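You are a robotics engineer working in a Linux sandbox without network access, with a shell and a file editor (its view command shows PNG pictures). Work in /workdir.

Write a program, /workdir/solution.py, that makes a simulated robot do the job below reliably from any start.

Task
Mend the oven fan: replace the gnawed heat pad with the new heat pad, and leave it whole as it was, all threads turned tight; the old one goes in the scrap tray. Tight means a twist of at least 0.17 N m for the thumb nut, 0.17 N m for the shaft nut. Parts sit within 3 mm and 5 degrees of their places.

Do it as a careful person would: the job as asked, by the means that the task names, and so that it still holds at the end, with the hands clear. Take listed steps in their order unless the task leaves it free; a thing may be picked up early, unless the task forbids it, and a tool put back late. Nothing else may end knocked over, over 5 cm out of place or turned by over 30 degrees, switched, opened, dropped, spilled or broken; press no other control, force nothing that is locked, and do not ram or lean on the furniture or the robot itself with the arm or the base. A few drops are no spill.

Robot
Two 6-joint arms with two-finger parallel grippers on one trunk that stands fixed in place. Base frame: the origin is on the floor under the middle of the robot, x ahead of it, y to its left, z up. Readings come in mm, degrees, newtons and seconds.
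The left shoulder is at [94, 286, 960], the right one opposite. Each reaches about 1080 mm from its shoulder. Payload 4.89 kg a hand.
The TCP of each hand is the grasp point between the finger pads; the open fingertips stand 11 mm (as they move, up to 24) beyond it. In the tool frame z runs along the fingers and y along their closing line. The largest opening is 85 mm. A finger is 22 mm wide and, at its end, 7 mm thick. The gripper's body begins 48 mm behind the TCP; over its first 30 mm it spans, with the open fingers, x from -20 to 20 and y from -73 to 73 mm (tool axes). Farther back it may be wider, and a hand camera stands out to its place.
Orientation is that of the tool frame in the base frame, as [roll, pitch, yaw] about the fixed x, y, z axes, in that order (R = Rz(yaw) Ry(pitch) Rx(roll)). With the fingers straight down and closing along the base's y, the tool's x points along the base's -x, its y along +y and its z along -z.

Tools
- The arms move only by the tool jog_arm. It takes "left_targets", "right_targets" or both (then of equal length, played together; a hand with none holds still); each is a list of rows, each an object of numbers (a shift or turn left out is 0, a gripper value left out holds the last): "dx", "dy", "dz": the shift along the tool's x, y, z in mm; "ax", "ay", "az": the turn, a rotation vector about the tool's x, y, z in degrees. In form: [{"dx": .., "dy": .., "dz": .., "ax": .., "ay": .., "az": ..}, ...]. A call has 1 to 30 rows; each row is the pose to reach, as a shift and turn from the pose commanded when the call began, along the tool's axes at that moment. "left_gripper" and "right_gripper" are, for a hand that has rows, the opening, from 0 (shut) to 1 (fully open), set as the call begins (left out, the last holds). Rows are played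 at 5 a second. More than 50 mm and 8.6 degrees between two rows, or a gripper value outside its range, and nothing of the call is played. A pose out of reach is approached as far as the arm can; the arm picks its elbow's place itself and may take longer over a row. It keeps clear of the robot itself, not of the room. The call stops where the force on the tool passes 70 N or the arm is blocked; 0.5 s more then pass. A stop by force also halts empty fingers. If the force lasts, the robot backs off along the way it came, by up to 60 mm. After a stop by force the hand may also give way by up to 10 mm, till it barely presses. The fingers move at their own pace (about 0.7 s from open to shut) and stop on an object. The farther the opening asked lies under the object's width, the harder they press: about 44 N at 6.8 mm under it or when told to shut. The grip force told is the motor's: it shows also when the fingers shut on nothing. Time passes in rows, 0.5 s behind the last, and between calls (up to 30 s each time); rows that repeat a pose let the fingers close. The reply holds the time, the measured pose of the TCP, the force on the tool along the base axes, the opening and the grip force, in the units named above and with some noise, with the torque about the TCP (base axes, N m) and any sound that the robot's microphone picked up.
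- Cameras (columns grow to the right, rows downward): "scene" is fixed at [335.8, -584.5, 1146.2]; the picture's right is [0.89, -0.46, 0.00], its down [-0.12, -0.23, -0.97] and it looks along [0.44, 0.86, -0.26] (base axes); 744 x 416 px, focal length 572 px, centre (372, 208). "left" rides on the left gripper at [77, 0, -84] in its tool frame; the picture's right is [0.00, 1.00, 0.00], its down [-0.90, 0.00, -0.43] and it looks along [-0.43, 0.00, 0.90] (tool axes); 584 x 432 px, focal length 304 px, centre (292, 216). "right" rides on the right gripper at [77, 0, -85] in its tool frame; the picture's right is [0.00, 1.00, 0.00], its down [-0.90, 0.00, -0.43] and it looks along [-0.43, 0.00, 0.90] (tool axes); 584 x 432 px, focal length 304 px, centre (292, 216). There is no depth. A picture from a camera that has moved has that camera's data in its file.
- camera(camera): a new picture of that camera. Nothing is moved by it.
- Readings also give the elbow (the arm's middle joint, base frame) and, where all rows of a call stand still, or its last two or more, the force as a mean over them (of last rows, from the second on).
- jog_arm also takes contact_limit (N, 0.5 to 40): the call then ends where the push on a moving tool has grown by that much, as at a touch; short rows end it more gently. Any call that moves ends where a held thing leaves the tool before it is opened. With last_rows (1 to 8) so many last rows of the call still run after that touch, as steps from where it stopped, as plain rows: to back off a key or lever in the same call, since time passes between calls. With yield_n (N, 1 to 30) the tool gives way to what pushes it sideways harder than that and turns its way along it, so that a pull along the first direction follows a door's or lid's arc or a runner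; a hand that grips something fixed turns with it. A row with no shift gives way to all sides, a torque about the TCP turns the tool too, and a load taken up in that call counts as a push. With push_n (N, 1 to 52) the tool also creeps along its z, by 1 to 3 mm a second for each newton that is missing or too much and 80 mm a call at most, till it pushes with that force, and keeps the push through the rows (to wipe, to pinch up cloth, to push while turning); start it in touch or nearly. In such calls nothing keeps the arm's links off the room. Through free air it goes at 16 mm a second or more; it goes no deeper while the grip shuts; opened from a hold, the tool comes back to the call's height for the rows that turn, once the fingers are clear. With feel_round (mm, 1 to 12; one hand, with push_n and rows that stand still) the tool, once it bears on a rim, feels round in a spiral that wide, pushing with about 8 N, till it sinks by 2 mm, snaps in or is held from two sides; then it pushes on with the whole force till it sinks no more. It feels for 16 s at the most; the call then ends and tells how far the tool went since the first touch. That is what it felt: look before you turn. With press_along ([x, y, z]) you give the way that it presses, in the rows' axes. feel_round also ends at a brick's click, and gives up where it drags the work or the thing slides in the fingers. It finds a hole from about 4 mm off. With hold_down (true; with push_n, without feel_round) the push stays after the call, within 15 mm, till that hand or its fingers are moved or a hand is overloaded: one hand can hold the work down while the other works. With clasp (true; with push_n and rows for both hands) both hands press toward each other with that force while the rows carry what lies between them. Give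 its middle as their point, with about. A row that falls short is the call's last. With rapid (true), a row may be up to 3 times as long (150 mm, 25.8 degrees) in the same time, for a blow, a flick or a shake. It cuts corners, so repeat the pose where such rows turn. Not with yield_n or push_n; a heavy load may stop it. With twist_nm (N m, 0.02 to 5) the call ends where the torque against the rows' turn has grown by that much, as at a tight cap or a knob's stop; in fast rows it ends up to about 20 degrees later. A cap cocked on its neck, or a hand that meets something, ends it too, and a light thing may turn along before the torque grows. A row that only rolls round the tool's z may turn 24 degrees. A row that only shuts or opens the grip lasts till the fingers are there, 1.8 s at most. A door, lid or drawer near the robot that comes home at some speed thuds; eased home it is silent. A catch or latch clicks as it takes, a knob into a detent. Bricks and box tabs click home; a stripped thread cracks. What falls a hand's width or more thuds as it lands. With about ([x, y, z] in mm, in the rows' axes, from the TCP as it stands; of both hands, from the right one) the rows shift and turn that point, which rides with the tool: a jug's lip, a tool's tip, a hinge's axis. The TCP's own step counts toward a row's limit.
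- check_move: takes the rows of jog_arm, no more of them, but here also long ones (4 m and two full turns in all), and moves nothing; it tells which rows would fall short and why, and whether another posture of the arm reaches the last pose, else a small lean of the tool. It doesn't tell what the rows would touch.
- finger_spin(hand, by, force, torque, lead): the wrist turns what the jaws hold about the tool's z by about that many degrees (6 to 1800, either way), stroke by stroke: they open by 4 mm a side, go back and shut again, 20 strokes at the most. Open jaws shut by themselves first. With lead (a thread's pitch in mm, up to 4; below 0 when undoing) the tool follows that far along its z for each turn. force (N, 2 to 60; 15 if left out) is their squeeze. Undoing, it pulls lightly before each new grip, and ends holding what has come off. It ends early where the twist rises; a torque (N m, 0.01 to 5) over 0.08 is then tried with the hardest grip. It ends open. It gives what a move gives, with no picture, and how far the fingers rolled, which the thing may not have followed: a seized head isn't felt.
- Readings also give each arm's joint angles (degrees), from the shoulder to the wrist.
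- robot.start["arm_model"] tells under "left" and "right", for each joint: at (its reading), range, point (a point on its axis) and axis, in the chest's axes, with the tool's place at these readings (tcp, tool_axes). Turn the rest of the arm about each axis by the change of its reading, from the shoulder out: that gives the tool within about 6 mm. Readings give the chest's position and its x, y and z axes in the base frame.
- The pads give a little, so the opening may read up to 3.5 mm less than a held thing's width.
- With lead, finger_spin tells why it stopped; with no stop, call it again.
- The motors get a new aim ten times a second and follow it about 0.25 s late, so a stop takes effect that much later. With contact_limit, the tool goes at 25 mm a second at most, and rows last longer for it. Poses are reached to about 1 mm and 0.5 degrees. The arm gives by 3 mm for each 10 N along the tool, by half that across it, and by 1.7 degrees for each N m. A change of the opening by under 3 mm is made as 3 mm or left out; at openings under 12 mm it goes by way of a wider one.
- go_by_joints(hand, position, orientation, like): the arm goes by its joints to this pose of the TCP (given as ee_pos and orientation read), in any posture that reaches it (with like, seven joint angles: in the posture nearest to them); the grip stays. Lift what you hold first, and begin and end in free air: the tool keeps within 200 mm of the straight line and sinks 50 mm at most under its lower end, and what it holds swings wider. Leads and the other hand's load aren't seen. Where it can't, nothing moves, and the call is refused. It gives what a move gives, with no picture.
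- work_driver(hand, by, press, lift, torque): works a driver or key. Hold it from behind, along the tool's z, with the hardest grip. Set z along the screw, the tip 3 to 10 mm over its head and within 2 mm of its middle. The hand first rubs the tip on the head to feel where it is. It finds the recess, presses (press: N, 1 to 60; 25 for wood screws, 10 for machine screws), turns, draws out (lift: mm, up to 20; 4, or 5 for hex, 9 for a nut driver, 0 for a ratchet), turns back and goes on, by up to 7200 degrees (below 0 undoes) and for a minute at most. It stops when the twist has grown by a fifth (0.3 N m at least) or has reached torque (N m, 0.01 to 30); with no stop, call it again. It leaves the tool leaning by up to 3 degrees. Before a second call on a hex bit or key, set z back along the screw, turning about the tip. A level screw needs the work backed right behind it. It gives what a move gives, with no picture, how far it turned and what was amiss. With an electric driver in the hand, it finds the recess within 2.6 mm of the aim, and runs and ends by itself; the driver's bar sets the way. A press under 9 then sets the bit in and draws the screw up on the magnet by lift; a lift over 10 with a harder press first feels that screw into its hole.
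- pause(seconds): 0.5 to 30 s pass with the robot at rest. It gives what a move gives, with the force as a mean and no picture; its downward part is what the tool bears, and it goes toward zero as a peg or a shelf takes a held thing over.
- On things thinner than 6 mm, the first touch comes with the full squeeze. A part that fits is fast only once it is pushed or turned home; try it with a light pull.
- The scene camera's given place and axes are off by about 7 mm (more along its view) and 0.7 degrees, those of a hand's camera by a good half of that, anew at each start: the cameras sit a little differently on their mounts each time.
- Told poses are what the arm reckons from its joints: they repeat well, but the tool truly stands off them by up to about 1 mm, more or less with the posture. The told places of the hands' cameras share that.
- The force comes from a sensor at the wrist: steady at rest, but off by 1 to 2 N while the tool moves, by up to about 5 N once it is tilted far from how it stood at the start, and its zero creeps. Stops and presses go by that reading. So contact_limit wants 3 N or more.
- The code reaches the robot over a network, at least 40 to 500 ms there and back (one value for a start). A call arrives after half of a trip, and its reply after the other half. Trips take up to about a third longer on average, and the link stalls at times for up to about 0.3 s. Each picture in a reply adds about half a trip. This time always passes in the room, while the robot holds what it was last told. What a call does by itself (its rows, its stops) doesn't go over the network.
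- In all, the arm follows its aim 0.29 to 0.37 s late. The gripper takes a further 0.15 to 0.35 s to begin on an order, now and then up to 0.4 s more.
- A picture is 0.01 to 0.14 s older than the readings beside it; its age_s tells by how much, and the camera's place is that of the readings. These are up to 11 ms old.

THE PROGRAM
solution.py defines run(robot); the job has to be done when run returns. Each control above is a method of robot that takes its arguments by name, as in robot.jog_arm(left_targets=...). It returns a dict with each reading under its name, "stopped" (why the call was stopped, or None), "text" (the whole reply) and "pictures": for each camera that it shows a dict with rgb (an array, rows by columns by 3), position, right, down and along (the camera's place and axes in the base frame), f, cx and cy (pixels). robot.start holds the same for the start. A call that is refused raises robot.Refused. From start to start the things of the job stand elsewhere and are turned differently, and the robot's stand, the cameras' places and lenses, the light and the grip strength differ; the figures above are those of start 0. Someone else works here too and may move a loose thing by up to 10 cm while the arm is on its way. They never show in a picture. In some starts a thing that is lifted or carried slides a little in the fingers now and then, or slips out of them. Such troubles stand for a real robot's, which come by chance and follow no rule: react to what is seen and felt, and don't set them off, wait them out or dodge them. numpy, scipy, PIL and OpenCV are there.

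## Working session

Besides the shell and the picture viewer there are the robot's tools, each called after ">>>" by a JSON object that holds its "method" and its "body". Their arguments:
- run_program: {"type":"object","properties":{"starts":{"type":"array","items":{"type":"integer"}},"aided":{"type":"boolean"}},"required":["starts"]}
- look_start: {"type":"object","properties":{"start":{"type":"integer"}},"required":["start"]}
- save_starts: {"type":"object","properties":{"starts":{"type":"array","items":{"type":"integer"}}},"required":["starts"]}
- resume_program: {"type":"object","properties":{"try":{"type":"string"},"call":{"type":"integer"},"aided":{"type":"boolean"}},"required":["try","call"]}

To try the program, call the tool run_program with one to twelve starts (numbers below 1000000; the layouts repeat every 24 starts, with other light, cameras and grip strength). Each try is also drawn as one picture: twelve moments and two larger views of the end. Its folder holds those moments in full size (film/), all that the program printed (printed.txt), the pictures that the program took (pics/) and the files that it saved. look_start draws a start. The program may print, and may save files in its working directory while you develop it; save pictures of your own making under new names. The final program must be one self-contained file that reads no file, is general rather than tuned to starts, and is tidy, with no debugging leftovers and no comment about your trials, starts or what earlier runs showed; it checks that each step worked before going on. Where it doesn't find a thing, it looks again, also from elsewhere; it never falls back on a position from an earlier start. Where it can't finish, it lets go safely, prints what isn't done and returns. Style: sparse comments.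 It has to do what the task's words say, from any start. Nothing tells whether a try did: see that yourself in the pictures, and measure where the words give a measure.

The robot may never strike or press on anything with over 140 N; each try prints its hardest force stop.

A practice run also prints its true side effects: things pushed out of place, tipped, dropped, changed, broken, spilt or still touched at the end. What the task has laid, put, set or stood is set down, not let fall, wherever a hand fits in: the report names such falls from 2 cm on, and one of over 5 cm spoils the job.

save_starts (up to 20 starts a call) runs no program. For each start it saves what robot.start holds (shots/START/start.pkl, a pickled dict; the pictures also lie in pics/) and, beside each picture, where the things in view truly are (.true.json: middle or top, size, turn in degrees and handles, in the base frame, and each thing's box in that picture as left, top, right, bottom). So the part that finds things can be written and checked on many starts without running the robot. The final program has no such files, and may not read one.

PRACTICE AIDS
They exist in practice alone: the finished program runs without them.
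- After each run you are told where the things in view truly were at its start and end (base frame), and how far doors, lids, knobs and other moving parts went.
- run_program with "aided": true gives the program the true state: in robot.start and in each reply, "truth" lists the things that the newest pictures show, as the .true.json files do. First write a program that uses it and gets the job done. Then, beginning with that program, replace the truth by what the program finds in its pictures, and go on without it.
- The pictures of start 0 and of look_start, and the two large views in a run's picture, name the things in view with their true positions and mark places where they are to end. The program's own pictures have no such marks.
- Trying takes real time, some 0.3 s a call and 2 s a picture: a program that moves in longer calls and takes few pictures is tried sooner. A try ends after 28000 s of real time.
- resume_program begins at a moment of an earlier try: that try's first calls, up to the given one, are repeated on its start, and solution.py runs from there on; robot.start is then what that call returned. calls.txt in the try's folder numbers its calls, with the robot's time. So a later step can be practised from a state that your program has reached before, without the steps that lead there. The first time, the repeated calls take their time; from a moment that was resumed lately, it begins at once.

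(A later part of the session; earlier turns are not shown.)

```bash
cd /workdir && ls && wc -l src/* && cat build.sh && cat src/e_job.py
```

```text
__pycache__
a.txt
b.txt
base.py
base9.txt
build.sh
cal0.py
col.py
dv.py
endpics.py
ev.py
exp1.py
exp2.py
final_v1.py
final_v2.py
final_v3.py
imp38.npy
inl0.png
inl3.png
inl6.png
inl9.png
lg.sh
m.png
m2.png
m2.py
meas.py
mkresume.py
mkresume2.py
mont.py
new9.txt
nutpics.py
pics
pm.py
r480010.py
reg23.txt
reg23_old.txt
runs
sheet.py
sheet_left0.png
sheet_left1.png
sheet_right0.png
sheet_right1.png
sheet_scene0.png
sheet_scene1.png
shots
sm.py
solution.py
src
src_bak_ctx5
src_bak_ctx6
src_bak_ctx7
src_bak_ctx8
src_v1
start0
sub.py
t1.py
t10.py
t11.py
t12.py
t13.py
t14.py
t15.py
t16.py
t17.py
t18.py
t19.py
t2.py
t20.py
t21.py
t22.py
t23.py
t24.py
t25.py
t26.py
t27.py
t28.py
t29.py
t3.py
t30.py
t31.py
t32.py
t33.py
t34.py
t4.py
t5.py
t6.py
t7.py
t8.py
t9.py
traypics.py
  222 src/a_geometry.py
  202 src/b_parts.py
  319 src/c_vision.py
  160 src/d_arm.py
  196 src/d_scene.py
  699 src/e_job.py
   27 src/x_bay.py
   25 src/x_drag.py
   23 src/x_flip.py
   21 src/x_torque.py
   28 src/y_inject.py
  101 src/z_dev.py
 2023 total
#!/bin/bash
cd /workdir; cat src/[a-e]_*.py > solution.py
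if [ "$1" != final ]; then cat src/z_dev.py >> solution.py; fi
if [ "$1" == inject ]; then cat src/y_inject.py >> solution.py; fi
python -m py_compile solution.py && wc -l solution.py


# The job

TIGHT, TIGHT_ENOUGH = 0.28, 0.22
APPROACH = 75       # the last stretch toward a part, which is gone by feel


class Job:
    def __init__(self, robot):
        self.arms = [Arm(robot, 'left'), Arm(robot, 'right')]
        self.scene = Scene()
        self.held = None        # the part in the hand,
        self.grasp = None       # and how it is held

    # Moving about

    def near_fan(self, ahead, aside, height, swing=0.0, lean=0.0):
        """A tool pose, given along and across the arm's bearing to the fan."""
        facing = frame(*self.scene.fan[:3, 3], self.arm.bearing(self.scene.fan))
        return self.arm.within_reach(facing @ pointing_down(ahead, aside, height, swing, lean))

    def clear_height(self, tool, width):
        """The height from which on the hand at this place is clear of everything."""
        balls, bench = self.arm.balls(tool, width), self.scene.bench
        if self.held:
            balls = np.vstack([balls, dots(apply(self.load_at(tool), self.held.shape.samples[::3, :3]))])
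        for height in bench + np.arange(230, 49, -10):
            lifted = balls + (0, 0, height - tool[2, 3], 0)
            if self.scene.gap(lifted) < 11 or underside(lifted) < bench + 25:
                break
        return height + 10

    def wall_gap(self, tool):
        """How far the forearm is from where a wall may stand: outside the box round the bench and the robot."""
        free = np.vstack([self.scene.outline] + [arm.base[:2] for arm in self.arms])
        offsets = (free - self.arm.wrist(tool)[0][:2]) @ self.scene.fan[:2, :2]
        return 20 + min(*offsets.max(0), *-offsets.min(0))

    def off_wall(self, tool, gap, most):
        """The pose moved toward the fan till the forearm keeps that gap."""
        inward = (self.scene.fan - tool)[:3, 3] * (1, 1, 0)
        for by in range(0, most + 1, 5):
            moved = self.arm.slid(tool, inward * by / max(norm(inward), most))
            if self.wall_gap(moved) >= gap:
                break
        return moved

    def cleared(self, tool):
        """The pose moved, if need be, to where the hand and the forearm are clear."""
        tool = self.off_wall(tool, 80, 120)
        return self.arm.within_reach(raised(tool, max(0, self.clear_height(tool, FULL_OPENING) - tool[2, 3])))

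    def route(self, goal, width):
        """Poses up, across and down to the goal. A load is turned at the end that is away from the fan."""
        arm = self.arm
        stops = [arm.aim, goal]
        if self.held and abs(arm.swing(goal) - arm.swing(arm.aim)) > 30:
            near, far = sorted(stops, key=lambda pose: apart(pose, self.scene.fan))
            stops.insert(1, arm.within_reach(arm.slid(near, (far - near)[:3, 3])))
        corners, gap = [arm.aim], min(65, self.wall_gap(arm.aim), self.wall_gap(goal)) - 1
        for start, end in zip(stops, stops[1:]):
            straight = [start] + arm.path(start, end, 10)
            poses = [self.off_wall(pose, gap, 250) for pose in straight]
            heights = np.array([max(self.clear_height(pose, width), pose[2, 3]) for pose in poses])
            tops, bends = ridge(heights), ridge(np.array(list(map(apart, straight, poses))))
            corners += [arm.within_reach(raised(poses[i], np.interp(i, tops, heights[tops]) - poses[i][2, 3]))
                        for i in sorted({*tops, *bends})]
        if self.held:
            corners.insert(1, corners[1])
        return [pose for start, end in zip(corners, corners[1:] + [goal])
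                for pose in arm.path(start, end, self.pace(start, end))]

    def pace(self, start, end):
        """The length of a row. A nut nears the fan slowly: dropped at speed, it would fly in under the bracket."""
        if not self.held:
            return 40
        nearing = apart(end, self.scene.fan) < min(100, apart(start, self.scene.fan) - 5)
        return 13 if nearing and self.held.is_nut else 28

    def travel(self, goal, width=None):
        arm = self.arm
        route = [arm.aim] + self.route(goal, max(arm.width, width or 0))
        arrived = arm.follow(route[1:], width)
        self.check_grip()
        if not arrived:
            reason, reached = arm.stopped, np.argmin([norm(step_between(arm.tool, pose)) for pose in route])
            arm.follow(route[:reached + 1][::-1][:6])
            raise Blocked(f'the arm was stopped on its way ({reason})')

    def clearance(self, tool, grasp, but=None):
        """The room round the hand at this pose and on its way there. No finger may reach over the tray's wall."""
        scene = self.scene
        shut, wide = (self.arm.balls(tool, width) for width in (grasp.width, grasp.opening))
        swept = np.vstack([wide - np.r_[by * tool[:3, 2], 0] for by in (0, 20, 45, APPROACH)])
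        gap = min(scene.gap(swept, but), scene.gaps(shut, but).min() + 3)
        if not scene.is_in_tray(tool[:3, 3]):
            gap = min(gap, TRAY.distance(apply(inverse(scene.tray.pose), wide[:, :3])).min())
        return gap

    def strain(self, tool, grasp, but=None):
        """How ill the hand fits in at this pose."""
        arm, scene = self.arm, self.scene
        swing = arm.swing(tool)
        if abs(swing) > MAX_SWING or arm.stretch(tool) > MAX_STRETCH:
            return np.inf
        gap = self.clearance(tool, grasp, but)
        if but and gap < 2 and scene.gaps(arm.balls(backed(tool, APPROACH), grasp.opening)).min() < 2:
            return np.inf
        sunk = scene.bench + 1.2 - min(underside(arm.balls(tool, width)) for width in (grasp.width, grasp.opening))
        walled = np.interp(self.wall_gap(tool), (45, 70, 150), (100, 20, 0))
        folded = -tool[:3, 2] @ arm.wrist(tool)[1] - 0.65
        turn = abs(swing - arm.swing(arm.aim)) if self.held else 0
        return (8 * max(0, sunk) + np.interp(gap, (-40, -4, 1, 6, 25), (154, 60, 21, 5, 0))
                + walled + 250 * max(0, folded) + abs(swing) / 60 + turn / 40)

    # Seeing

    def look(self):
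        view = self.arm.look()
        if self.held:
            view.cover(self.held.shape, self.load_at(view.tool))
        self.scene.chart(view)
        return view

    def look_from(self, tools):
        views = []
        for tool in tools:
            with suppress(Blocked):
                self.travel(tool, None if self.held else FULL_OPENING)
            views.append(self.look())
        return views

    def ring(self, centre, height, swings):
        """Views of a place from several sides."""
        facing = frame(*centre[:2, 3], self.scene.bench, self.arm.bearing(centre))
        return self.look_from(self.cleared(facing @ frame(yaw=swing) @ pointing_down(-60, 0, height))
                              for swing in swings)

    def search(self, part):
        """Look for the part where it was last, then round the fan, and make sure of it from close by."""
        scene = self.scene
        places = [self.near_fan(ahead, aside, 0) for ahead, aside in ((0, 0), (-50, -190), (-50, 190), (-50, -330))]
        for place in places if part.pose is None else [part.pose] + places:
            if on_plan(scene.inland, place[None, :3, 3]) > 0:
                views = self.ring(place, 230, (-120, 0, 120))
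                scene.recheck(views, part)
                if scene.identify(views, part, place):
                    views = self.ring(part.pose, max(130, part.pose[2, 3] - scene.bench + 100), (135, 45, -45, -135))
                    if scene.identify(views, part, part.pose):
                        return
        raise Unfinished(f'the {part.name} is not to be seen')

    def find_fan(self):
        for lean, yaw, rise in ((22, 0, 0), (22, 30, 0), (22, -30, 0), (8, 0, 40), (32, 15, 40), (32, -15, 40)):
            for arm in self.arms:
                arm.move(pointing_down(*raised(arm.home, rise)[:3, 3], yaw, lean), FULL_OPENING, 40)
                rotor, support = spot_rotor(arm.look())
                if support > 0.6 and self.confirm_fan(rotor):
                    return
        raise Unfinished('the fan is not to be seen')

    def confirm_fan(self, rotor):
        scene = self.scene
        self.arm, idle = sorted(self.arms, key=lambda arm: arm.stretch(pointing_down(*rotor[:3, 3])))
        idle.move(pointing_down(450, idle.side * 340, 1180), step=40)
        scene.fan = raised(rotor, -scene.impeller.level)
        self.arm.move(self.near_fan(-100, 0, 270, 0, 10), FULL_OPENING, 40)
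        view = self.arm.look()
        rotor, support = spot_rotor(view)
        if support > 0.55:
            scene.fan = raised(rotor, -scene.impeller.level)
            self.calibrate([view], rotor)
        return support > 0.55

    def calibrate(self, views, rotor):
        """Find the fan's place and the camera's true mount together, from views all round the impeller."""
        arm, scene = self.arm, self.scene
        for place in ((-30, 0, 200, 0, 25), (-50, 30, 205, -60), (-20, 0, 210, -115), (-30, 0, 200, -70, 20),
                      (-5, 0, 200, 0), (-30, 0, 200, 70, 20), (-20, 0, 210, 115), (-110, 0, 280, 60)):
            if not arm.move(self.near_fan(*place), step=40):
                raise Unfinished(f'the arm was stopped over the fan ({arm.stopped})')
            views.append(arm.look())
        for reach in (14, 3):
            rotor, support, arm.mount = fit(views, ROTOR, rotor, LEVEL, reach, calibrate=True)
        if support < 0.5:
            raise Unfinished('the fan could not be measured')
        for view in views:
            view.cover(ROTOR, rotor)
        clamp = raised(rotor, scene.plate.level - scene.impeller.level)
        clamp = fit(views, CLAMP, best_turn(views, CLAMP, clamp, 180), (0, 0, 0, 0, 0, 10))[0]
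        fan = raised(clamp, -scene.plate.level)
        scene.set_fan(min(fan, fan @ frame(yaw=180), key=lambda pose: pose[0, 1]), rotor)
        for view in views:
            view.set_mount(arm.mount)
            scene.chart(view, under_things=True)

    def measure_studs(self):
        """With the impeller off, the line of the thumb nuts and the side of the coil show."""
        scene = self.scene
        views = self.look_from(self.near_fan(0, 0, 185, swing) for swing in (-80, 0, 80))
        clamp, support, _ = fit(views, CLAMP, scene.seat(scene.plate), FLAT)
        if support < 0.4 or apart(clamp, scene.fan) > 4:
            raise Unfinished('the thumb nuts could not be measured')

        def bench_at_coil(fan):
            points = apply(fan, 0.8 * COIL.rim + COIL.middle + (0, 9, 0))[None]
            return sum(read(view.coloured('bench'), view.project(points)).sum() for view in views)

        fan = frame(*(scene.fan + clamp)[:2, 3] / 2, scene.bench, yaw_of(clamp))
        scene.set_fan(min(fan, fan @ frame(yaw=180), key=bench_at_coil), scene.seat(scene.impeller))

    def seat_error(self, part):
        """How far off its seat the part is seen to be, as (aside, up, turned)."""
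        views, seat = [self.look()], self.scene.seat(part)
        if part.is_nut:
            start = best_of(views, part.shape, [raised(seat, by) for by in range(-2, 15)])
            pose, support, _ = fit(views, part.shape, start, (0, 0.5, 5, 0, 0, 0), 3)
        else:
            pose, support, _ = fit(views, part.shape, seat, (5, 5, 5, 5, 5, 5))
        if support < 0.35 or colour_share(views, part, pose) < 0.5:
            return np.inf, np.inf, np.inf
        error = step_between(seat, pose)
        return norm(error[:2]), abs(error[2]), norm(error[3:])

    def is_seated(self, part):
        """Judged from where the hand is and, in case of doubt, from all round."""
        limits, seat = (2.8, 2.4, 3.5), self.scene.seat(part)
        if np.less(self.seat_error(part), limits).all():
            return True
        self.search(part)
        turn = 0 if part.is_nut else np.hypot(tilt_of(part.pose), wrap(yaw_of(part.pose) - yaw_of(seat), 180))
        return np.less((apart(part.pose, seat), abs(part.pose - seat)[2, 3], turn), limits).all()

    # Holding

    def load_at(self, tool):
        return tool @ inverse(self.grasp.tool)

    def tool_for(self, pose, headroom=30):
        return self.arm.within_reach(pose @ self.grasp.tool, headroom, inverse(self.grasp.tool)[2, 3])

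    def strain_at(self, pose):
        tool = self.tool_for(pose)
        return self.strain(tool, self.grasp) + 2 * tilt_of(self.load_at(tool))

    def holds_squarely(self):
        return lean_of(self.grasp.tool) < (12 if self.held.is_nut else 18)

    def take(self, part, pose, width):
        self.held, self.grasp = part, Grasp(inverse(pose) @ self.arm.tool, width, width + (8 if part.is_nut else 14))
        part.pose, part.fitted = None, False

    def release(self):
        part, self.held = self.held, None
        pose = self.load_at(self.arm.tool)
        part.pose = frame(*pose[:3, 3], yaw_of(pose))
        self.arm.grip(self.grasp.opening)

    def check_grip(self):
        part = self.held
        if part and (self.arm.width < self.grasp.width - 6 or 'left the tool' in self.arm.stopped):
            self.release()
            raise Slipped(f'the {part.name} slipped out of the fingers')

    def check_hold(self):
        """See whether the part has slid in the fingers, and where it is now."""
        self.check_grip()
        view, shape = self.arm.look(), self.held.shape
        believed = self.load_at(view.tool)
        if self.held.is_nut:
            slid, slack, least = [raised(believed, -z) for z in range(-4, 11)], (0, 0, 3, 0, 0, 0), 3.5
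        else:
            pivot = view.tool @ frame(z=fingertip(view.width) - 8)
            slid = [pivot @ frame(x, 0, z, pitch=pitch) @ inverse(pivot) @ believed
                    for x, z, pitch in product((0, -3, 3, -6, 6), (0, -3, 3, 6), range(-24, 25, 4))]
< truncated lines 387-485 >
...if arm.feel_to(above, 4, 15, -tool[:3, 2]) < 3:
                arm.feel_to(raised(tool, -3), 4, 20)
                end = raised(dragged(way), arm.aim[2, 3] - tool[2, 3])
                arm.follow([arm.aim] * 7 + arm.path(arm.aim, end, 2.5), push_n=7, press_along=arm.downward)
                arm.rise(5)
            arm.back_off(max(20, APPROACH + (arm.aim - above)[:3, 3] @ tool[:3, 2]))
        self.search(part)
        return True

    def pick(self, part, bound_for):
        arm, failed, pressed = self.arm, [], []
        for _ in range(16):
            pose, grasp = part.pose, self.choose_grasp(part, bound_for, failed)
            flat = part.is_nut or part.is_slab and abs(pose[2, 2]) > 0.8
            slides = flat and part.shape.lowest(pose) < self.scene.bench + 20
            cramped = grasp is None or self.clearance(pose @ grasp.tool, grasp, part) < 0
            if slides and len(failed) + 4 * cramped > len(pressed) + 1 and self.drag_clear(part, pressed):
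                continue
            if grasp is None:
                raise Unfinished(f'the {part.name} lies where the hand does not fit')
            try:
                if self.approach(part, grasp) and (self.grab if grasp.lined_up is None else self.pry_up)(part, grasp):
                    return
            except Blocked:
                failed.append(pose @ grasp.tool)
                continue
            arm.grip(grasp.opening)
            arm.back_off(max(0, APPROACH + (arm.aim - pose @ grasp.tool)[:3, 3] @ arm.aim[:3, 2]))
            if not self.scene.locate(self.look(), part) or abs(step_between(pose, part.pose)).max() < 3:
                failed.append(pose @ grasp.tool)
                self.search(part)
        raise Unfinished(f'the {part.name} could not be picked up')

    def fetch(self, part, bound_for=None):
        if part.is_nut and self.scene.is_on_pin(part) and tilt_of(part.pose) < 15:
            self.unscrew(part)
        else:
            self.pick(part, bound_for)

    # Setting down

    def choose_spot(self, part, failed):
        """A bare place for the held part, near its seat and away from the bench's edges, the more so if it rolls."""
        arm, scene, grasp = self.arm, self.scene, self.grasp
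        stood = attitude(part.shape, grasp.tool, grasp.width)
        stood = np.eye(4) if stood is None else stood
        room = depth_in(tidied(scene.bare, 5, 3) & ~scene.taken(8))
        grid = np.mgrid[-390:391:15, -390:391:15].reshape(2, -1).T
        places = at_height(grid + scene.seat(part)[:2, 3], scene.bench)
        brink = np.maximum(0, 120 - on_plan(scene.inland, places))
        costs = norm(grid, axis=1) + 5 * np.maximum(0, 120 - scene.leeway(places)) + brink
        if not part.is_slab:
            costs += 2 * brink + np.maximum(0, grid @ scene.front[:2])
        options = []
        for yaw in yaw_of(self.load_at(arm.tool)) + np.arange(0, 360, 30):
            spare = np.min([on_plan(room, places + frame(yaw=yaw)[:3, 0] * x) - radius for x, radius in part.room], 0)
            total = costs / 12 + np.maximum(0, 15 - spare) / 3 + 2 * np.maximum(0, -spare)
            options += [(total[i], (places[i], yaw)) for i in np.flatnonzero(spare > -10)]

        def trouble(spot):
            tool = frame(*spot[0], spot[1]) @ stood @ grasp.tool
            if arm.stretch(raised(tool, 70)) > MAX_STRETCH:
                return np.inf
            return self.strain(tool, grasp) + 60 * likeness(tool, failed)

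        spot = cheapest(options, trouble, 160)
        if spot is None:
            raise Unfinished(f'there is no room to put the {part.name} down')
        return frame(*spot[0], spot[1]) @ stood

    def set_down(self, pose):
        """Returns whether the held part came to rest at the pose's height; if so it is let go and looked at."""
        arm, part = self.arm, self.held
        self.travel(self.tool_for(raised(pose, 38), 0))
        self.check_hold()
        tool = self.tool_for(pose)
        tool = raised(tool, part.shape.lowest(pose) - part.shape.lowest(self.load_at(tool)))
        arm.move(raised(tool, 22), step=15)
        short = arm.feel_to(raised(tool, -6), 4, 14) - 6
        self.check_grip()
        if short > 7:
            arm.rise(30)
            return False
        self.release()
        part.pose[2, 3] = pose[2, 3]
        arm.back_off(60)
        if tilt_of(pose) > 8 or not self.scene.locate(self.look(), part):
            self.search(part)
        return True

    def park(self, part):
        failed = []
        for _ in range(5):
            spot = self.choose_spot(part, failed)
            with suppress(Blocked):
                if self.set_down(spot):
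                    return
                self.ring(self.arm.tool, 230, (-60, 60))
            failed.append(spot @ self.grasp.tool)
        raise Unfinished(f'the {part.name} could not be put down')

    def lay_in_tray(self, part):
        """Returns whether the held part was set down in the tray."""
        scene, tray = self.scene, self.scene.tray

        def trouble(place):
            return self.strain_at(tray.pose @ place)

        places = [(np.hypot(x, y) / 10, frame(x, y, 4, yaw)) for x, y, yaw in product((0, -8, 8), (0, -8, 8), (0, 180))]
        place = cheapest(places, trouble, np.inf)
        if place is None:
            return False
        # From right above, the part would hide the tray.
        beside = min((tray.pose @ place @ frame(0, y, 100) for y in (-90, 90)), key=partial(apart, self.arm.aim))
        self.travel(self.cleared(beside @ self.grasp.tool))
        if not scene.locate(self.look(), tray):
            return False
        place = cheapest(places, trouble, np.inf)
        return place is not None and self.set_down(tray.pose @ place)

    def slip_over(self, part):
        """Lower the held part over its pins and let it go there. Returns whether it went down."""
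        arm = self.arm
        rest = raised(self.scene.seat(part), THREAD * part.is_nut)
        turns = range(0, 360, 15) if part.is_nut else (0, 180) if part is self.scene.new_pad else (0,)
        rest = cheapest([(0, rest @ frame(yaw=yaw)) for yaw in turns],
                        lambda pose: self.strain_at(raised(pose, 10)), np.inf)
        if rest is None:
            return False
        lift = self.scene.bench + part.guide + 11 - rest[2, 3]
        for attempt in range(3):
            self.travel(raised(self.tool_for(rest, lift), lift))
            if self.check_hold():
                arm.move(raised(self.tool_for(rest, lift), lift))
            tool = self.tool_for(rest, lift)
            short = arm.feel_to(raised(tool, -4), 5, 18 if part.is_nut else 12) - 4
            self.check_grip()
            if short > 3 and (part.is_nut or attempt):
                arm.jog([np.zeros(6)] * 2, push_n=8, feel_round=4 + attempt, press_along=arm.downward)
                self.check_grip()
            if arm.tool[2, 3] < tool[2, 3] + 3:
                self.release()
                return True
            arm.rise(tool[2, 3] + lift - arm.tool[2, 3], 8)
        return False

    # Threads

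    def stroke_ends(self, nut):
        """The swings between which a nut is turned; at both, open fingers clear the plate's flanges."""
        swings = np.arange(-164, 165, 2)
        if nut.offset:
            across = self.arm.bearing(self.scene.seat(nut)) + swings - yaw_of(self.scene.fan)
            swings = swings[abs(wrap(across, 180)) > 50]
        return [swings[abs(swings - end).argmin()] for end in (-150, 150)]

    def turning_pose(self, nut, rise, swing):
        """A hand that has to lean holds the nut higher, to clear the plate and the shaft."""
        seat = frame(*nut.felt) @ self.scene.seat(nut)
        tool = pointing_down(*seat[:3, 3], self.arm.bearing(seat) + swing)
        tool = self.arm.within_reach(raised(tool, nut.grip + fingertip(nut.width)), 20, fingertip(nut.width) - 6)
        return raised(tool, max(rise, 0.45 * lean_of(tool)) + lean_of(tool) / 4)

    def grip_nut(self, nut):
        self.arm.grip(nut.width - 12)
        if abs(self.arm.width - nut.width) > 4:
            self.arm.grip(nut.width + 15)
            raise Slipped(f'the {nut.name} is not between the fingers')

    def loosen_grip(self, nut):
        self.arm.grip(nut.width + 8)

    def turn_nut(self, nut, *stroke, **options):
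        """One stroke. The pin pulls the hand toward its true place, which is noted."""
        self.arm.roll(*stroke, **options)
        nut.felt = np.clip(nut.felt + 0.6 * (self.arm.tool - self.arm.aim)[:2, 3], -3, 3)

    def lifts_freely(self):
        arm, start, low = self.arm, self.arm.aim, self.arm.tool[2, 3]
        arm.follow([raised(start, 3)] * 3)
        if arm.tool[2, 3] > low + 0.7 and arm.rise(6, 2, contact_limit=10):
            return True
        arm.move(start)
        return False

    def unscrew(self, nut):
        arm, (start, end) = self.arm, self.stroke_ends(nut)
        advance, rise = PITCH * (end - start) / 360, np.clip((nut.pose - self.scene.seat(nut))[2, 3], 0, THREAD)
        tool = self.turning_pose(nut, rise, start)
        self.travel(backed(tool, 26), nut.width + 10)
        if arm.feel_to(tool, 5, 8, -tool[:3, 2]) > 2.5:
            raise Unfinished(f'the fingers do not get round the {nut.name}')
        for _ in range(round(2 * THREAD / advance)):
            self.grip_nut(nut)
            self.turn_nut(nut, end - start, min(advance, THREAD - rise))
            rise = min(rise + advance, THREAD)
            if rise > THREAD - 1.5 and self.lifts_freely():
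                pose = frame(*backed(arm.tool, -nut.grip - fingertip(nut.width))[:3, 3], yaw_of(arm.tool))
                self.take(nut, fit([arm.look()], nut.shape, pose, (0.05, 0.5, 5, 0, 0, 0))[0], nut.width)
                return
            self.loosen_grip(nut)
            arm.hop_to(self.turning_pose(nut, rise, start))
        raise Unfinished(f'the {nut.name} does not come off')

    def tighten(self, nut):
        """Turn on in small steps till the nut is tight. Returns the twist that was reached."""
        arm, idle = self.arm, self.arm.moment
        self.grip_nut(nut)
        total = most = 0.0
        while total < 130 and most < TIGHT:
            angle = np.clip((TIGHT - arm.moment + idle) / 0.03, 3, 8)
            arm.jog([(0, 0, 0, 0, 0, angle)] * 3)
            total, most = total + angle, max(most, arm.moment - idle)
        self.loosen_grip(nut)
        return most

    def screw_down(self, nut):
        """Turn the nut, which lies on its thread, till it is tight."""
        arm, (end, start) = self.arm, self.stroke_ends(nut)
        advance, rise, resisted, nut.felt = PITCH * (start - end) / 360, THREAD, False, (0, 0)
        arm.move(self.turning_pose(nut, rise, arm.swing(arm.aim)), step=5)
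        for _ in range(round(4 * THREAD / advance)):
            arm.hop_to(self.turning_pose(nut, rise, start))
            if not resisted:
                self.grip_nut(nut)
                arm.jog([(0, 0, 1, 0, 0, 0)])
                self.turn_nut(nut, end - start, -min(advance, rise), 23 if rise > 1.5 else 11, twist_nm=0.1)
                resisted, rise = arm.stopped, max(rise - advance, 0)
                self.loosen_grip(nut)
            elif (reached := self.tighten(nut)) >= TIGHT_ENOUGH:
                print(f'The {nut.name} is tight at {reached:.2f} N m.')
                return
            else:
                resisted = False
        raise Unfinished(f'the {nut.name} does not get tight')

    # Steps

    def survey(self):
        self.find_fan()
        views = self.look_from(self.near_fan(*place) for place in ((-110, 140, 260), (-110, 0, 260), (-130, -180, 260)))
        for part in (self.scene.tray, self.scene.new_pad):
            if not self.scene.identify(views, part, self.scene.fan):
                self.search(part)
        self.scene.chart(views[-1], under_things=True)

    def remove(self, part):
        if not self.scene.stands_on_bench(part):
            self.fetch(part)
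            self.park(part)
        return self.scene.stands_on_bench(part)

    def scrap(self, part):
        scene = self.scene
        self.fetch(part)
        if not (self.holds_squarely() and self.lay_in_tray(part)):
            self.park(part)
        if not scene.locate(self.look(), scene.tray):
            self.search(scene.tray)
        return tilt_of(part.pose) < 5 and scene.is_in_tray(apply(part.pose, part.shape.corners))

    def refit(self, part):
        seat = self.scene.seat(part)
        self.fetch(part, None if part is self.scene.new_pad else seat)
        if not (self.holds_squarely() and self.slip_over(part)):
            return False
        if part.is_nut:
            self.screw_down(part)
        self.arm.back_off(35 if part.is_nut else 45, 15)
        if self.is_seated(part):
            part.pose, part.fitted = seat, True
        return part.fitted

    def persist(self, step, part):
        """Try a step till it has worked. In between, the part is put down or looked for."""
        for _ in range(10):
            try:
                with suppress(Blocked):
                    if step(part):
                        return
                if self.held:
                    self.park(part)
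            except Slipped as reason:
                print(f'Trying again: {reason}.')
                self.search(part)
        raise Unfinished(f'all tries with the {part.name} failed')

    def steps(self):
        scene = self.scene
        stack = [scene.plate, *scene.thumb_nuts, scene.impeller, scene.shaft_nut]
        steps = [('find the fan, the new pad and the tray', self.survey)]
        for part in stack[::-1]:
            steps.append((f'take off the {part.name}', partial(self.persist, self.remove, part)))
            if part is scene.impeller:
                steps.append(('measure the studs', self.measure_studs))
        steps.append(('put the gnawed pad in the tray', partial(self.persist, self.scrap, scene.old_pad)))
        for part in [scene.new_pad] + stack:
            steps.append((f'fit the {part.name}', partial(self.persist, self.refit, part)))
        return steps

    def withdraw(self):
        if self.held:
            self.park(self.held)
        if self.scene.inland is not None:
            self.arm.grip(self.arm.width + 8)
            self.arm.back_off(40)
            self.travel(self.near_fan(-200, 0, 280), FULL_OPENING)


def run(robot):
    job = Job(robot)
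    steps = job.steps()
    try:
        while steps:
            steps[0][1]()
            steps.pop(0)
    except (Unfinished, Slipped, robot.Refused) as reason:
        print(f'Stopped: {reason}. Not done: {"; ".join(name for name, _ in steps)}.')
    try:
        job.withdraw()
    except (Unfinished, Slipped, robot.Refused) as reason:
        print(f'The hand could not be cleared: {reason}.')
    if not steps:
        print('The heat pad is replaced and the fan is whole again.')
```

```bash
cd /workdir && cat src/d_arm.py && cat src/z_dev.py && cat mkresume.py
```

```text
# The arm

ROW_KEYS = ('dx', 'dy', 'dz', 'ax', 'ay', 'az')
MAX_SWING = 166.0
MAX_STRETCH = 811.0
SHOULDER, WRIST_LINK, HAND = 134.0, 100.0, 242.0


class Arm:
    def __init__(self, robot, hand):
        self.robot, self.hand = robot, hand
        self.side = 1 if hand == 'left' else -1
        start = robot.start
        self.base = start['chest position'] + np.array(start['arm_model'][hand]['point'][0]) @ start['chest axes']
        self.mount = np.eye(4)
        self.read(start)
        self.home = self.aim = self.tool

    def read(self, reply):
        roll, pitch, yaw = reply[f'{self.hand}_orientation']
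        self.tool = frame(*reply[f'{self.hand}_ee_pos'], yaw, pitch, roll)
        self.force = np.array(reply[f'{self.hand}_ft_force'])
        self.moment = reply[f'{self.hand}_moment'][2]
        self.width = reply[f'{self.hand}_width']
        self.stopped = reply['stopped'] or ('out of reach' if 'out of reach' in reply['text'] else '')

    @property
    def downward(self):
        return (-UP @ self.aim[:3, :3]).tolist()

    def look(self):
        picture = self.robot.camera(camera=self.hand)['pictures'][self.hand]
        return View(picture, self.tool, self.width, self.mount)

    def bearing(self, pose):
        """The heading of upper arm and forearm when the wrist is over this place."""
        x, y, _ = pose[:3, 3] - self.base
        return np.degrees(np.arctan2(y, x) + self.side * np.arcsin(SHOULDER / max(np.hypot(x, y), SHOULDER)))

    def wrist(self, tool):
        """The forearm's end, and the two directions by which the wrist leads from there to the hand."""
        middle = backed(tool, HAND)
        heading = np.radians(self.bearing(middle))
        across = np.array([-np.sin(heading), np.cos(heading), 0])
        link = np.cross(tool[:3, 2], across)
        link /= norm(link)
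        return middle[:3, 3] - WRIST_LINK * link + self.side * SHOULDER * across, -self.side * across, link

    def swing(self, tool):
        """The angle of the last joint."""
        x, y, _ = -self.wrist(tool)[2] @ tool[:3, :3]
        return np.degrees(np.arctan2(y, x))

    def swung(self, tool, swing):
        return tool @ frame(yaw=self.swing(tool) - swing)

    def slid(self, tool, by):
        """The pose shifted, with the last joint at rest."""
        return self.swung(shifted(tool, by), self.swing(tool))

    def stretch(self, tool):
        """The span of upper arm and forearm that the pose needs."""
        return norm(self.wrist(tool)[0] - self.base)

    def balls(self, tool, width):
        """The hand and the forearm as balls."""
        end, across, _ = self.wrist(tool)
        elbow = (end + self.base) / 2 + UP * np.sqrt(max(408 ** 2 - norm(end - self.base) ** 2 / 4, 0))
        points = np.vstack([end + np.outer((65, SHOULDER), across), np.linspace(end, elbow, 7)[:5]])
        return np.vstack([placed(tool, hand_balls(round(width))), np.c_[points, np.full(len(points), 60)]])

    def within_reach(self, tool, headroom=0.0, about=0.0):
        """The pose, leaned outward about a point on the tool's axis if the arm is too short for it."""
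        axis = -frame(yaw=self.bearing(tool))[:3, 1]
        for lean in np.arange(0, 41, 0.5):
            leaned = turned(tool, lean * axis, backed(tool, -about)[:3, 3])
            if self.stretch(raised(leaned, headroom)) < MAX_STRETCH:
                break
        return leaned

    def jog(self, steps, width=None, **options):
        options[f'{self.hand}_targets'] = [dict(zip(ROW_KEYS, map(float, step))) for step in steps]
        if width is not None:
            options[f'{self.hand}_gripper'] = float(np.clip(width / FULL_OPENING, 0, 1))
        self.read(self.robot.jog_arm(**options))
        # Rows count from the commanded pose. It is followed here, and corrected by the readings after free moves.
        self.aim = self.aim @ twist(steps[-1])
        error = step_between(self.aim, self.tool)
        if 'push_n' not in options and norm(error) > 12:
            self.stopped = self.stopped or 'off its course'
        if self.stopped or 'push_n' in options or (norm(self.force) < 2.5 and norm(error[:3]) > 3.2):
            self.aim = self.tool
        elif norm(self.force) < 3.5 and norm(steps[-1][:3]) > 15:
            self.aim = self.aim @ twist(0.3 * error)

    def grip(self, width):
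        self.jog([np.zeros(6)], width)

    def path(self, start, goal, step):
        """Poses along a straight line, with the last joint turning the way that its range allows."""
        shift, lean = goal[:3, 3] - start[:3, 3], turn_between(start[:3, 2], goal[:3, 2])
        first, turn = self.swing(start), self.swing(goal) - self.swing(start)

        def pose_at(share):
            return self.swung(shifted(turned(start, share * lean, start[:3, 3]), share * shift), first + share * turn)

        count = int(max(norm(shift) / step, np.hypot(turn, norm(lean)) / 12)) + 1
        while True:
            poses = [pose_at(share) for share in np.linspace(0, 1, count + 1)]
            widest = max(norm(step_between(a, b)[3:]) for a, b in zip(poses, poses[1:]))
            if widest < 7.8:
                return poses[1:]
            count = int(count * widest / 7.8) + 1

    def follow(self, poses, width=None, **options):
        """Returns whether the last pose was reached without a stop."""
        while poses:
            steps = [step_between(self.aim, pose) for pose in poses[:30]]
            if norm(steps[0][3:]) > 8.4:
                poses = self.path(self.aim, poses[0], 30) + poses[1:]
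                continue
            count = next((i for i, step in enumerate(steps) if norm(step[3:]) > 165), len(steps))
            self.jog(steps[:count], width, **options)
            if self.stopped:
                return False
            poses = poses[count:]
        return True

    def move(self, goal, width=None, step=30.0, **options):
        return self.follow(self.path(self.aim, goal, step), width, **options)

    def rise(self, by, step=20.0, **options):
        return self.move(self.within_reach(raised(self.aim, by)), step=step, **options)

    def back_off(self, by, step=20.0, **options):
        return self.move(self.within_reach(backed(self.aim, by)), step=step, **options)

    def feel_to(self, goal, force, slow, back=UP):
        """Go to the goal from behind, slowly at the end, till something is touched. Returns the way left."""
        before = shifted(goal, back * np.clip((self.aim - goal)[:3, 3] @ back, 0, slow))
        self.follow(self.path(self.aim, before, 5) + self.path(before, goal, 1.8), contact_limit=force)
        return (self.tool - goal)[:3, 3] @ back

    def roll(self, angle, rise, pace=23, **options):
        """Turn about the tool's axis, anticlockwise from above, while rising."""
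        count = int(abs(angle) / pace) + 1
        self.jog(np.linspace(0, (0, 0, -rise, 0, 0, -angle), count + 1)[1:], **options)

    def hop_to(self, goal, lift=13.0):
        """Lift, turn about the tool's axis and come down at the goal."""
        angle = self.swing(goal) - self.swing(self.aim)
        shift, up = np.r_[step_between(self.aim, goal)[:3], 0, 0, 0], np.array([0, 0, -lift, 0, 0, 0])
        end = shift + (0, 0, 0, 0, 0, -angle)
        self.jog([up, *np.linspace(shift + up, end + up, int(abs(angle) / 23) + 2), end + up, end + up / 2, end])
        if self.stopped:
            raise Unfinished(f'the hand was stopped while changing its grip ({self.stopped})')
        if abs(step_between(self.aim, goal)).max() > 0.5:
            self.move(goal)


# ---- development wrapper ----
import pickle, traceback, time
_LOG = open('log.txt', 'w')
_SHOTS = []
_S = dict(t=0, truth=[], n=0, depth=0)
np.set_printoptions(suppress=True, precision=2, linewidth=220)
def _log(*a):
    print(f"{_S['t']:7.1f} #{_S['n']:<4d}" + '  ' * _S['depth'], *a, file=_LOG, flush=True)
def _fmt(x):
    if isinstance(x, Part): return x.name + (f'{x.offset:+.0f}' if x.offset else '')
    if isinstance(x, np.ndarray) and x.shape == (4, 4): return f"<{x[0,3]:.1f} {x[1,3]:.1f} {x[2,3]:.1f} y{yaw_of(x):.1f} t{tilt_of(x):.1f}>"
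    if isinstance(x, (float, np.floating)): return f'{x:.2f}'
    if isinstance(x, (tuple, list)): return '(' + ' '.join(_fmt(y) for y in x[:8]) + ')'
    if isinstance(x, Grasp): return f'{_fmt(x.tool)} w{x.width:.0f}/{x.opening:.0f}'
    if isinstance(x, View): return f'view{getattr(x, "no", "")}'
    return str(x)
_NAMES = {'new pad': 'new heat pad', 'gnawed pad': 'gnawed heat pad', 'impeller': 'fan impeller'}
def _true(part):
    return ' '.join(f"T{t['centre']} y{t['yaw']} t{t.get('tilt')} z{t.get('foot_top_z')}" for t in _S['truth'] or [] if t['name'] == _NAMES.get(part.name, part.name) and 'centre' in t)
def _wrap(cls, name, pre=False, post=None):
    f = getattr(cls, name)
    def g(self, *a, **k):
        if pre: _log(name, *map(_fmt, a))
        _S['depth'] += 1
        try: r = f(self, *a, **k)
        except Exception as e:
            _S['depth'] -= 1; _log(name, 'RAISED', repr(e)); raise
        _S['depth'] -= 1
        if post: _log(name, *map(_fmt, a), '->', _fmt(r), post(self, *a))
        return r
    setattr(cls, name, g)
for _n in 'drag_clear pry_up remove refit pick park scrap lay_in_tray set_down slip_over unscrew screw_down tighten search survey measure_studs withdraw release'.split():
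    _wrap(Job, _n, True)
_hold = lambda s: step_between(frame(pitch=180), inverse(s.grasp.tool))
_acc = Scene.accept
def _acc2(self, part, found, least):
    r = _acc(self, part, found, least)
    rs = sorted(found, key=lambda x: -x[0]); _S['rs'] = ' '.join([f'{x[0]:.2f}' for x in rs[:1]] + [f'alt {x[0]:.2f}/t{tilt_of(x[1]):.0f}' for x in rs if x[0] > 0.3 and abs(x[1] - rs[0][1])[:3, 2:].max() > 0.9 and (abs(x[1] - rs[0][1])[:3, 3].max() > 6 or abs(x[1] - rs[0][1])[:3, 2].max() > 0.5)][:1])
    return r
Scene.accept = _acc2
_wrap(Scene, 'locate', post=lambda s, v, p, *a: _fmt(p.pose) + ' ' + _S['rs'] + ' ' + _true(p))
_wrap(Scene, 'identify', post=lambda s, v, p, *a: _fmt(p.pose) + ' ' + _S['rs'] + ' ' + _true(p))
_wrap(Job, 'seat_error', post=lambda s, p: _true(p))
_wrap(Job, 'check_hold', post=lambda s: f"{_hold(s)} {_fmt(s.load_at(s.arm.tool))} {_true(s.held)}")
_wrap(Job, 'take', post=lambda s, p, *a: f"{_hold(s)} w{s.arm.width} {_true(p)}")
_wrap(Job, 'choose_spot', post=lambda *a: '')
_wrap(Job, 'choose_grasp', post=lambda s, p, *a: '')
_wrap(Job, 'calibrate', post=lambda s, *a: f"fan {_fmt(s.scene.fan)} blades {s.scene.blades:.2f} mount {step_between(np.eye(4), s.arm.mount)}")
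_wrap(Job, 'measure_studs', post=lambda s: f"fan {_fmt(s.scene.fan)} blades {s.scene.blades:.2f}")
_wrap(Job, 'lifts_freely', post=lambda s: '')
_wrap(Job, 'tighten', post=lambda s, n: f'felt {n.felt}')
_route = Job.route
def _route2(self, goal, width):
    r = _route(self, goal, width)
    if self.held: _log('carry', f'{max(self.held.shape.lowest(self.load_at(p)) for p in r) - self.scene.bench:.0f} high', len(r), 'rows, swing', round(self.arm.swing(r[0])), round(self.arm.swing(r[-1])))
    return r
Job.route = _route2
_CALLS = open('moves.txt', 'w')
class _Robot:
    def __init__(self, robot):
        self._r = robot; self.start = robot.start; self.Refused = robot.Refused
    def __getattr__(self, name):
        def call(**k):
            _S['n'] += 1
            r = getattr(self._r, name)(**k)
            _S['t'] = r.get('t', _S['t'])
            if name == 'camera': _S['truth'] = r.get('truth'); _S['pic'] = r['pictures'][k['camera']]
            elif 't' in r:
                h = 'left' if 'left_targets' in k or k.get('hand') == 'left' else 'right'
                extra = ' | '.join(l[:200] for l in r['text'].split('\n') if l and not l.startswith(('t:', 'left_', 'right_', 'chest', 'left joints', 'right joints', 'stops so far', 'hardest press')))
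                rows = k.get(h + '_targets', [])
                print(f"{_S['t']:7.1f} #{_S['n']} {name} n={len(rows)}", np.array(list(rows[-1].values())) if rows else '', {a: b for a, b in k.items() if 'targets' not in a},
                      *[r[h + '_' + x] for x in ('ee_pos', 'orientation', 'ft_force', 'moment', 'width')], extra, file=_CALLS, flush=True)
                if extra and not ('contact_limit' in k and 'changed by as much' in extra and '|' not in extra): _log('   >>', extra[:150], r[h + '_ee_pos'], r[h + '_ft_force'], r[h + '_moment'], r[h + '_width'])
            return r
        return call
_look = Arm.look
def _look2(self):
    v = _look(self); v.no = len(_SHOTS)
    pic = dict(_S['pic']); pic['rgb'] = cv2.imencode('.jpg', pic['rgb'], [cv2.IMWRITE_JPEG_QUALITY, 96, cv2.IMWRITE_JPEG_SAMPLING_FACTOR, cv2.IMWRITE_JPEG_SAMPLING_FACTOR_444])[1]
    j = _S.get('job')
    _SHOTS.append(dict(tag=f"#{_S['n']}", pic=pic, p=self.tool[:3, 3], R=self.tool[:3, :3], w=self.width, truth=_S['truth'], mount=self.mount,
                       fan=j.scene.fan, held=j.held and j.scene.parts.index(j.held), hold=j.grasp and inverse(j.grasp.tool), poses=[p.pose for p in j.scene.parts]))
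    return v
Arm.look = _look2
_init = Job.__init__
def _init2(self, robot):
    _init(self, robot); _S['job'] = self
Job.__init__ = _init2
_run = run
def run(robot):
    t0 = time.process_time()
    try: _run(_Robot(robot))
    except Exception as e:
        _log('CRASH', traceback.format_exc()); print('CRASH', repr(e)[:200])
    finally:
        _log('cpu', round(time.process_time() - t0))
        pickle.dump(_SHOTS, open('shots.pkl', 'wb'))
        if _S.get('job'): cv2.imwrite('free.png', _S['job'].scene.bare.astype('uint8') * 155 + _S['job'].scene.top.astype('uint8') * 100)
# usage: mkresume.py RUN VIEW PARTINDEX FIRSTSTEP LASTSTEP -> appends a harness that restores the scene at that view
from t9 import *
import base64, zlib
run,i,pi,a,b=sys.argv[1],*map(int,sys.argv[2:6])
sh=load(run+'/'); sc=scene_at(sh,i,1)
log=open(f'runs/{run}/log.txt').read()
blades=float(re.findall(r'blades (\S+)',log)[-1])
state=dict(fan=sh[i]['fan'].tolist(),mount=sh[i]['mount'].tolist(),poses=[None if p.pose is None else p.pose.tolist() for p in sc.parts],
  fitted=[bool(p.fitted) for p in sc.parts],blades=blades,
  maps=[base64.b64encode(zlib.compress(np.packbits(m).tobytes())).decode() for m in (sc.bare,sc.top)])
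open('solution.py','a').write(f'''
_STATE = {state!r}
import base64, zlib
_steps0 = Job.steps
def _steps(self):
    sc = self.scene
    sc.fan, sc.blades = np.array(_STATE['fan']), _STATE['blades']
    self.arm = self.arms[int(sc.fan[1, 3] < 0)]; self.arm.mount = np.array(_STATE['mount'])
    for p, q, f in zip(sc.parts, _STATE['poses'], _STATE['fitted']): p.pose, p.fitted = (None if q is None else np.array(q)), f
    sc.bare, sc.top = [np.unpackbits(np.frombuffer(zlib.decompress(base64.b64decode(m)), np.uint8)).reshape(sc.bare.shape) > 0 for m in _STATE['maps']]
    part = sc.parts[{pi}]; part.fitted = False
    def again():
        self.look(); self.search(part)
    return [('again', again)] + _steps0(self)[{a}:{b}]
Job.steps = _steps
''')
```

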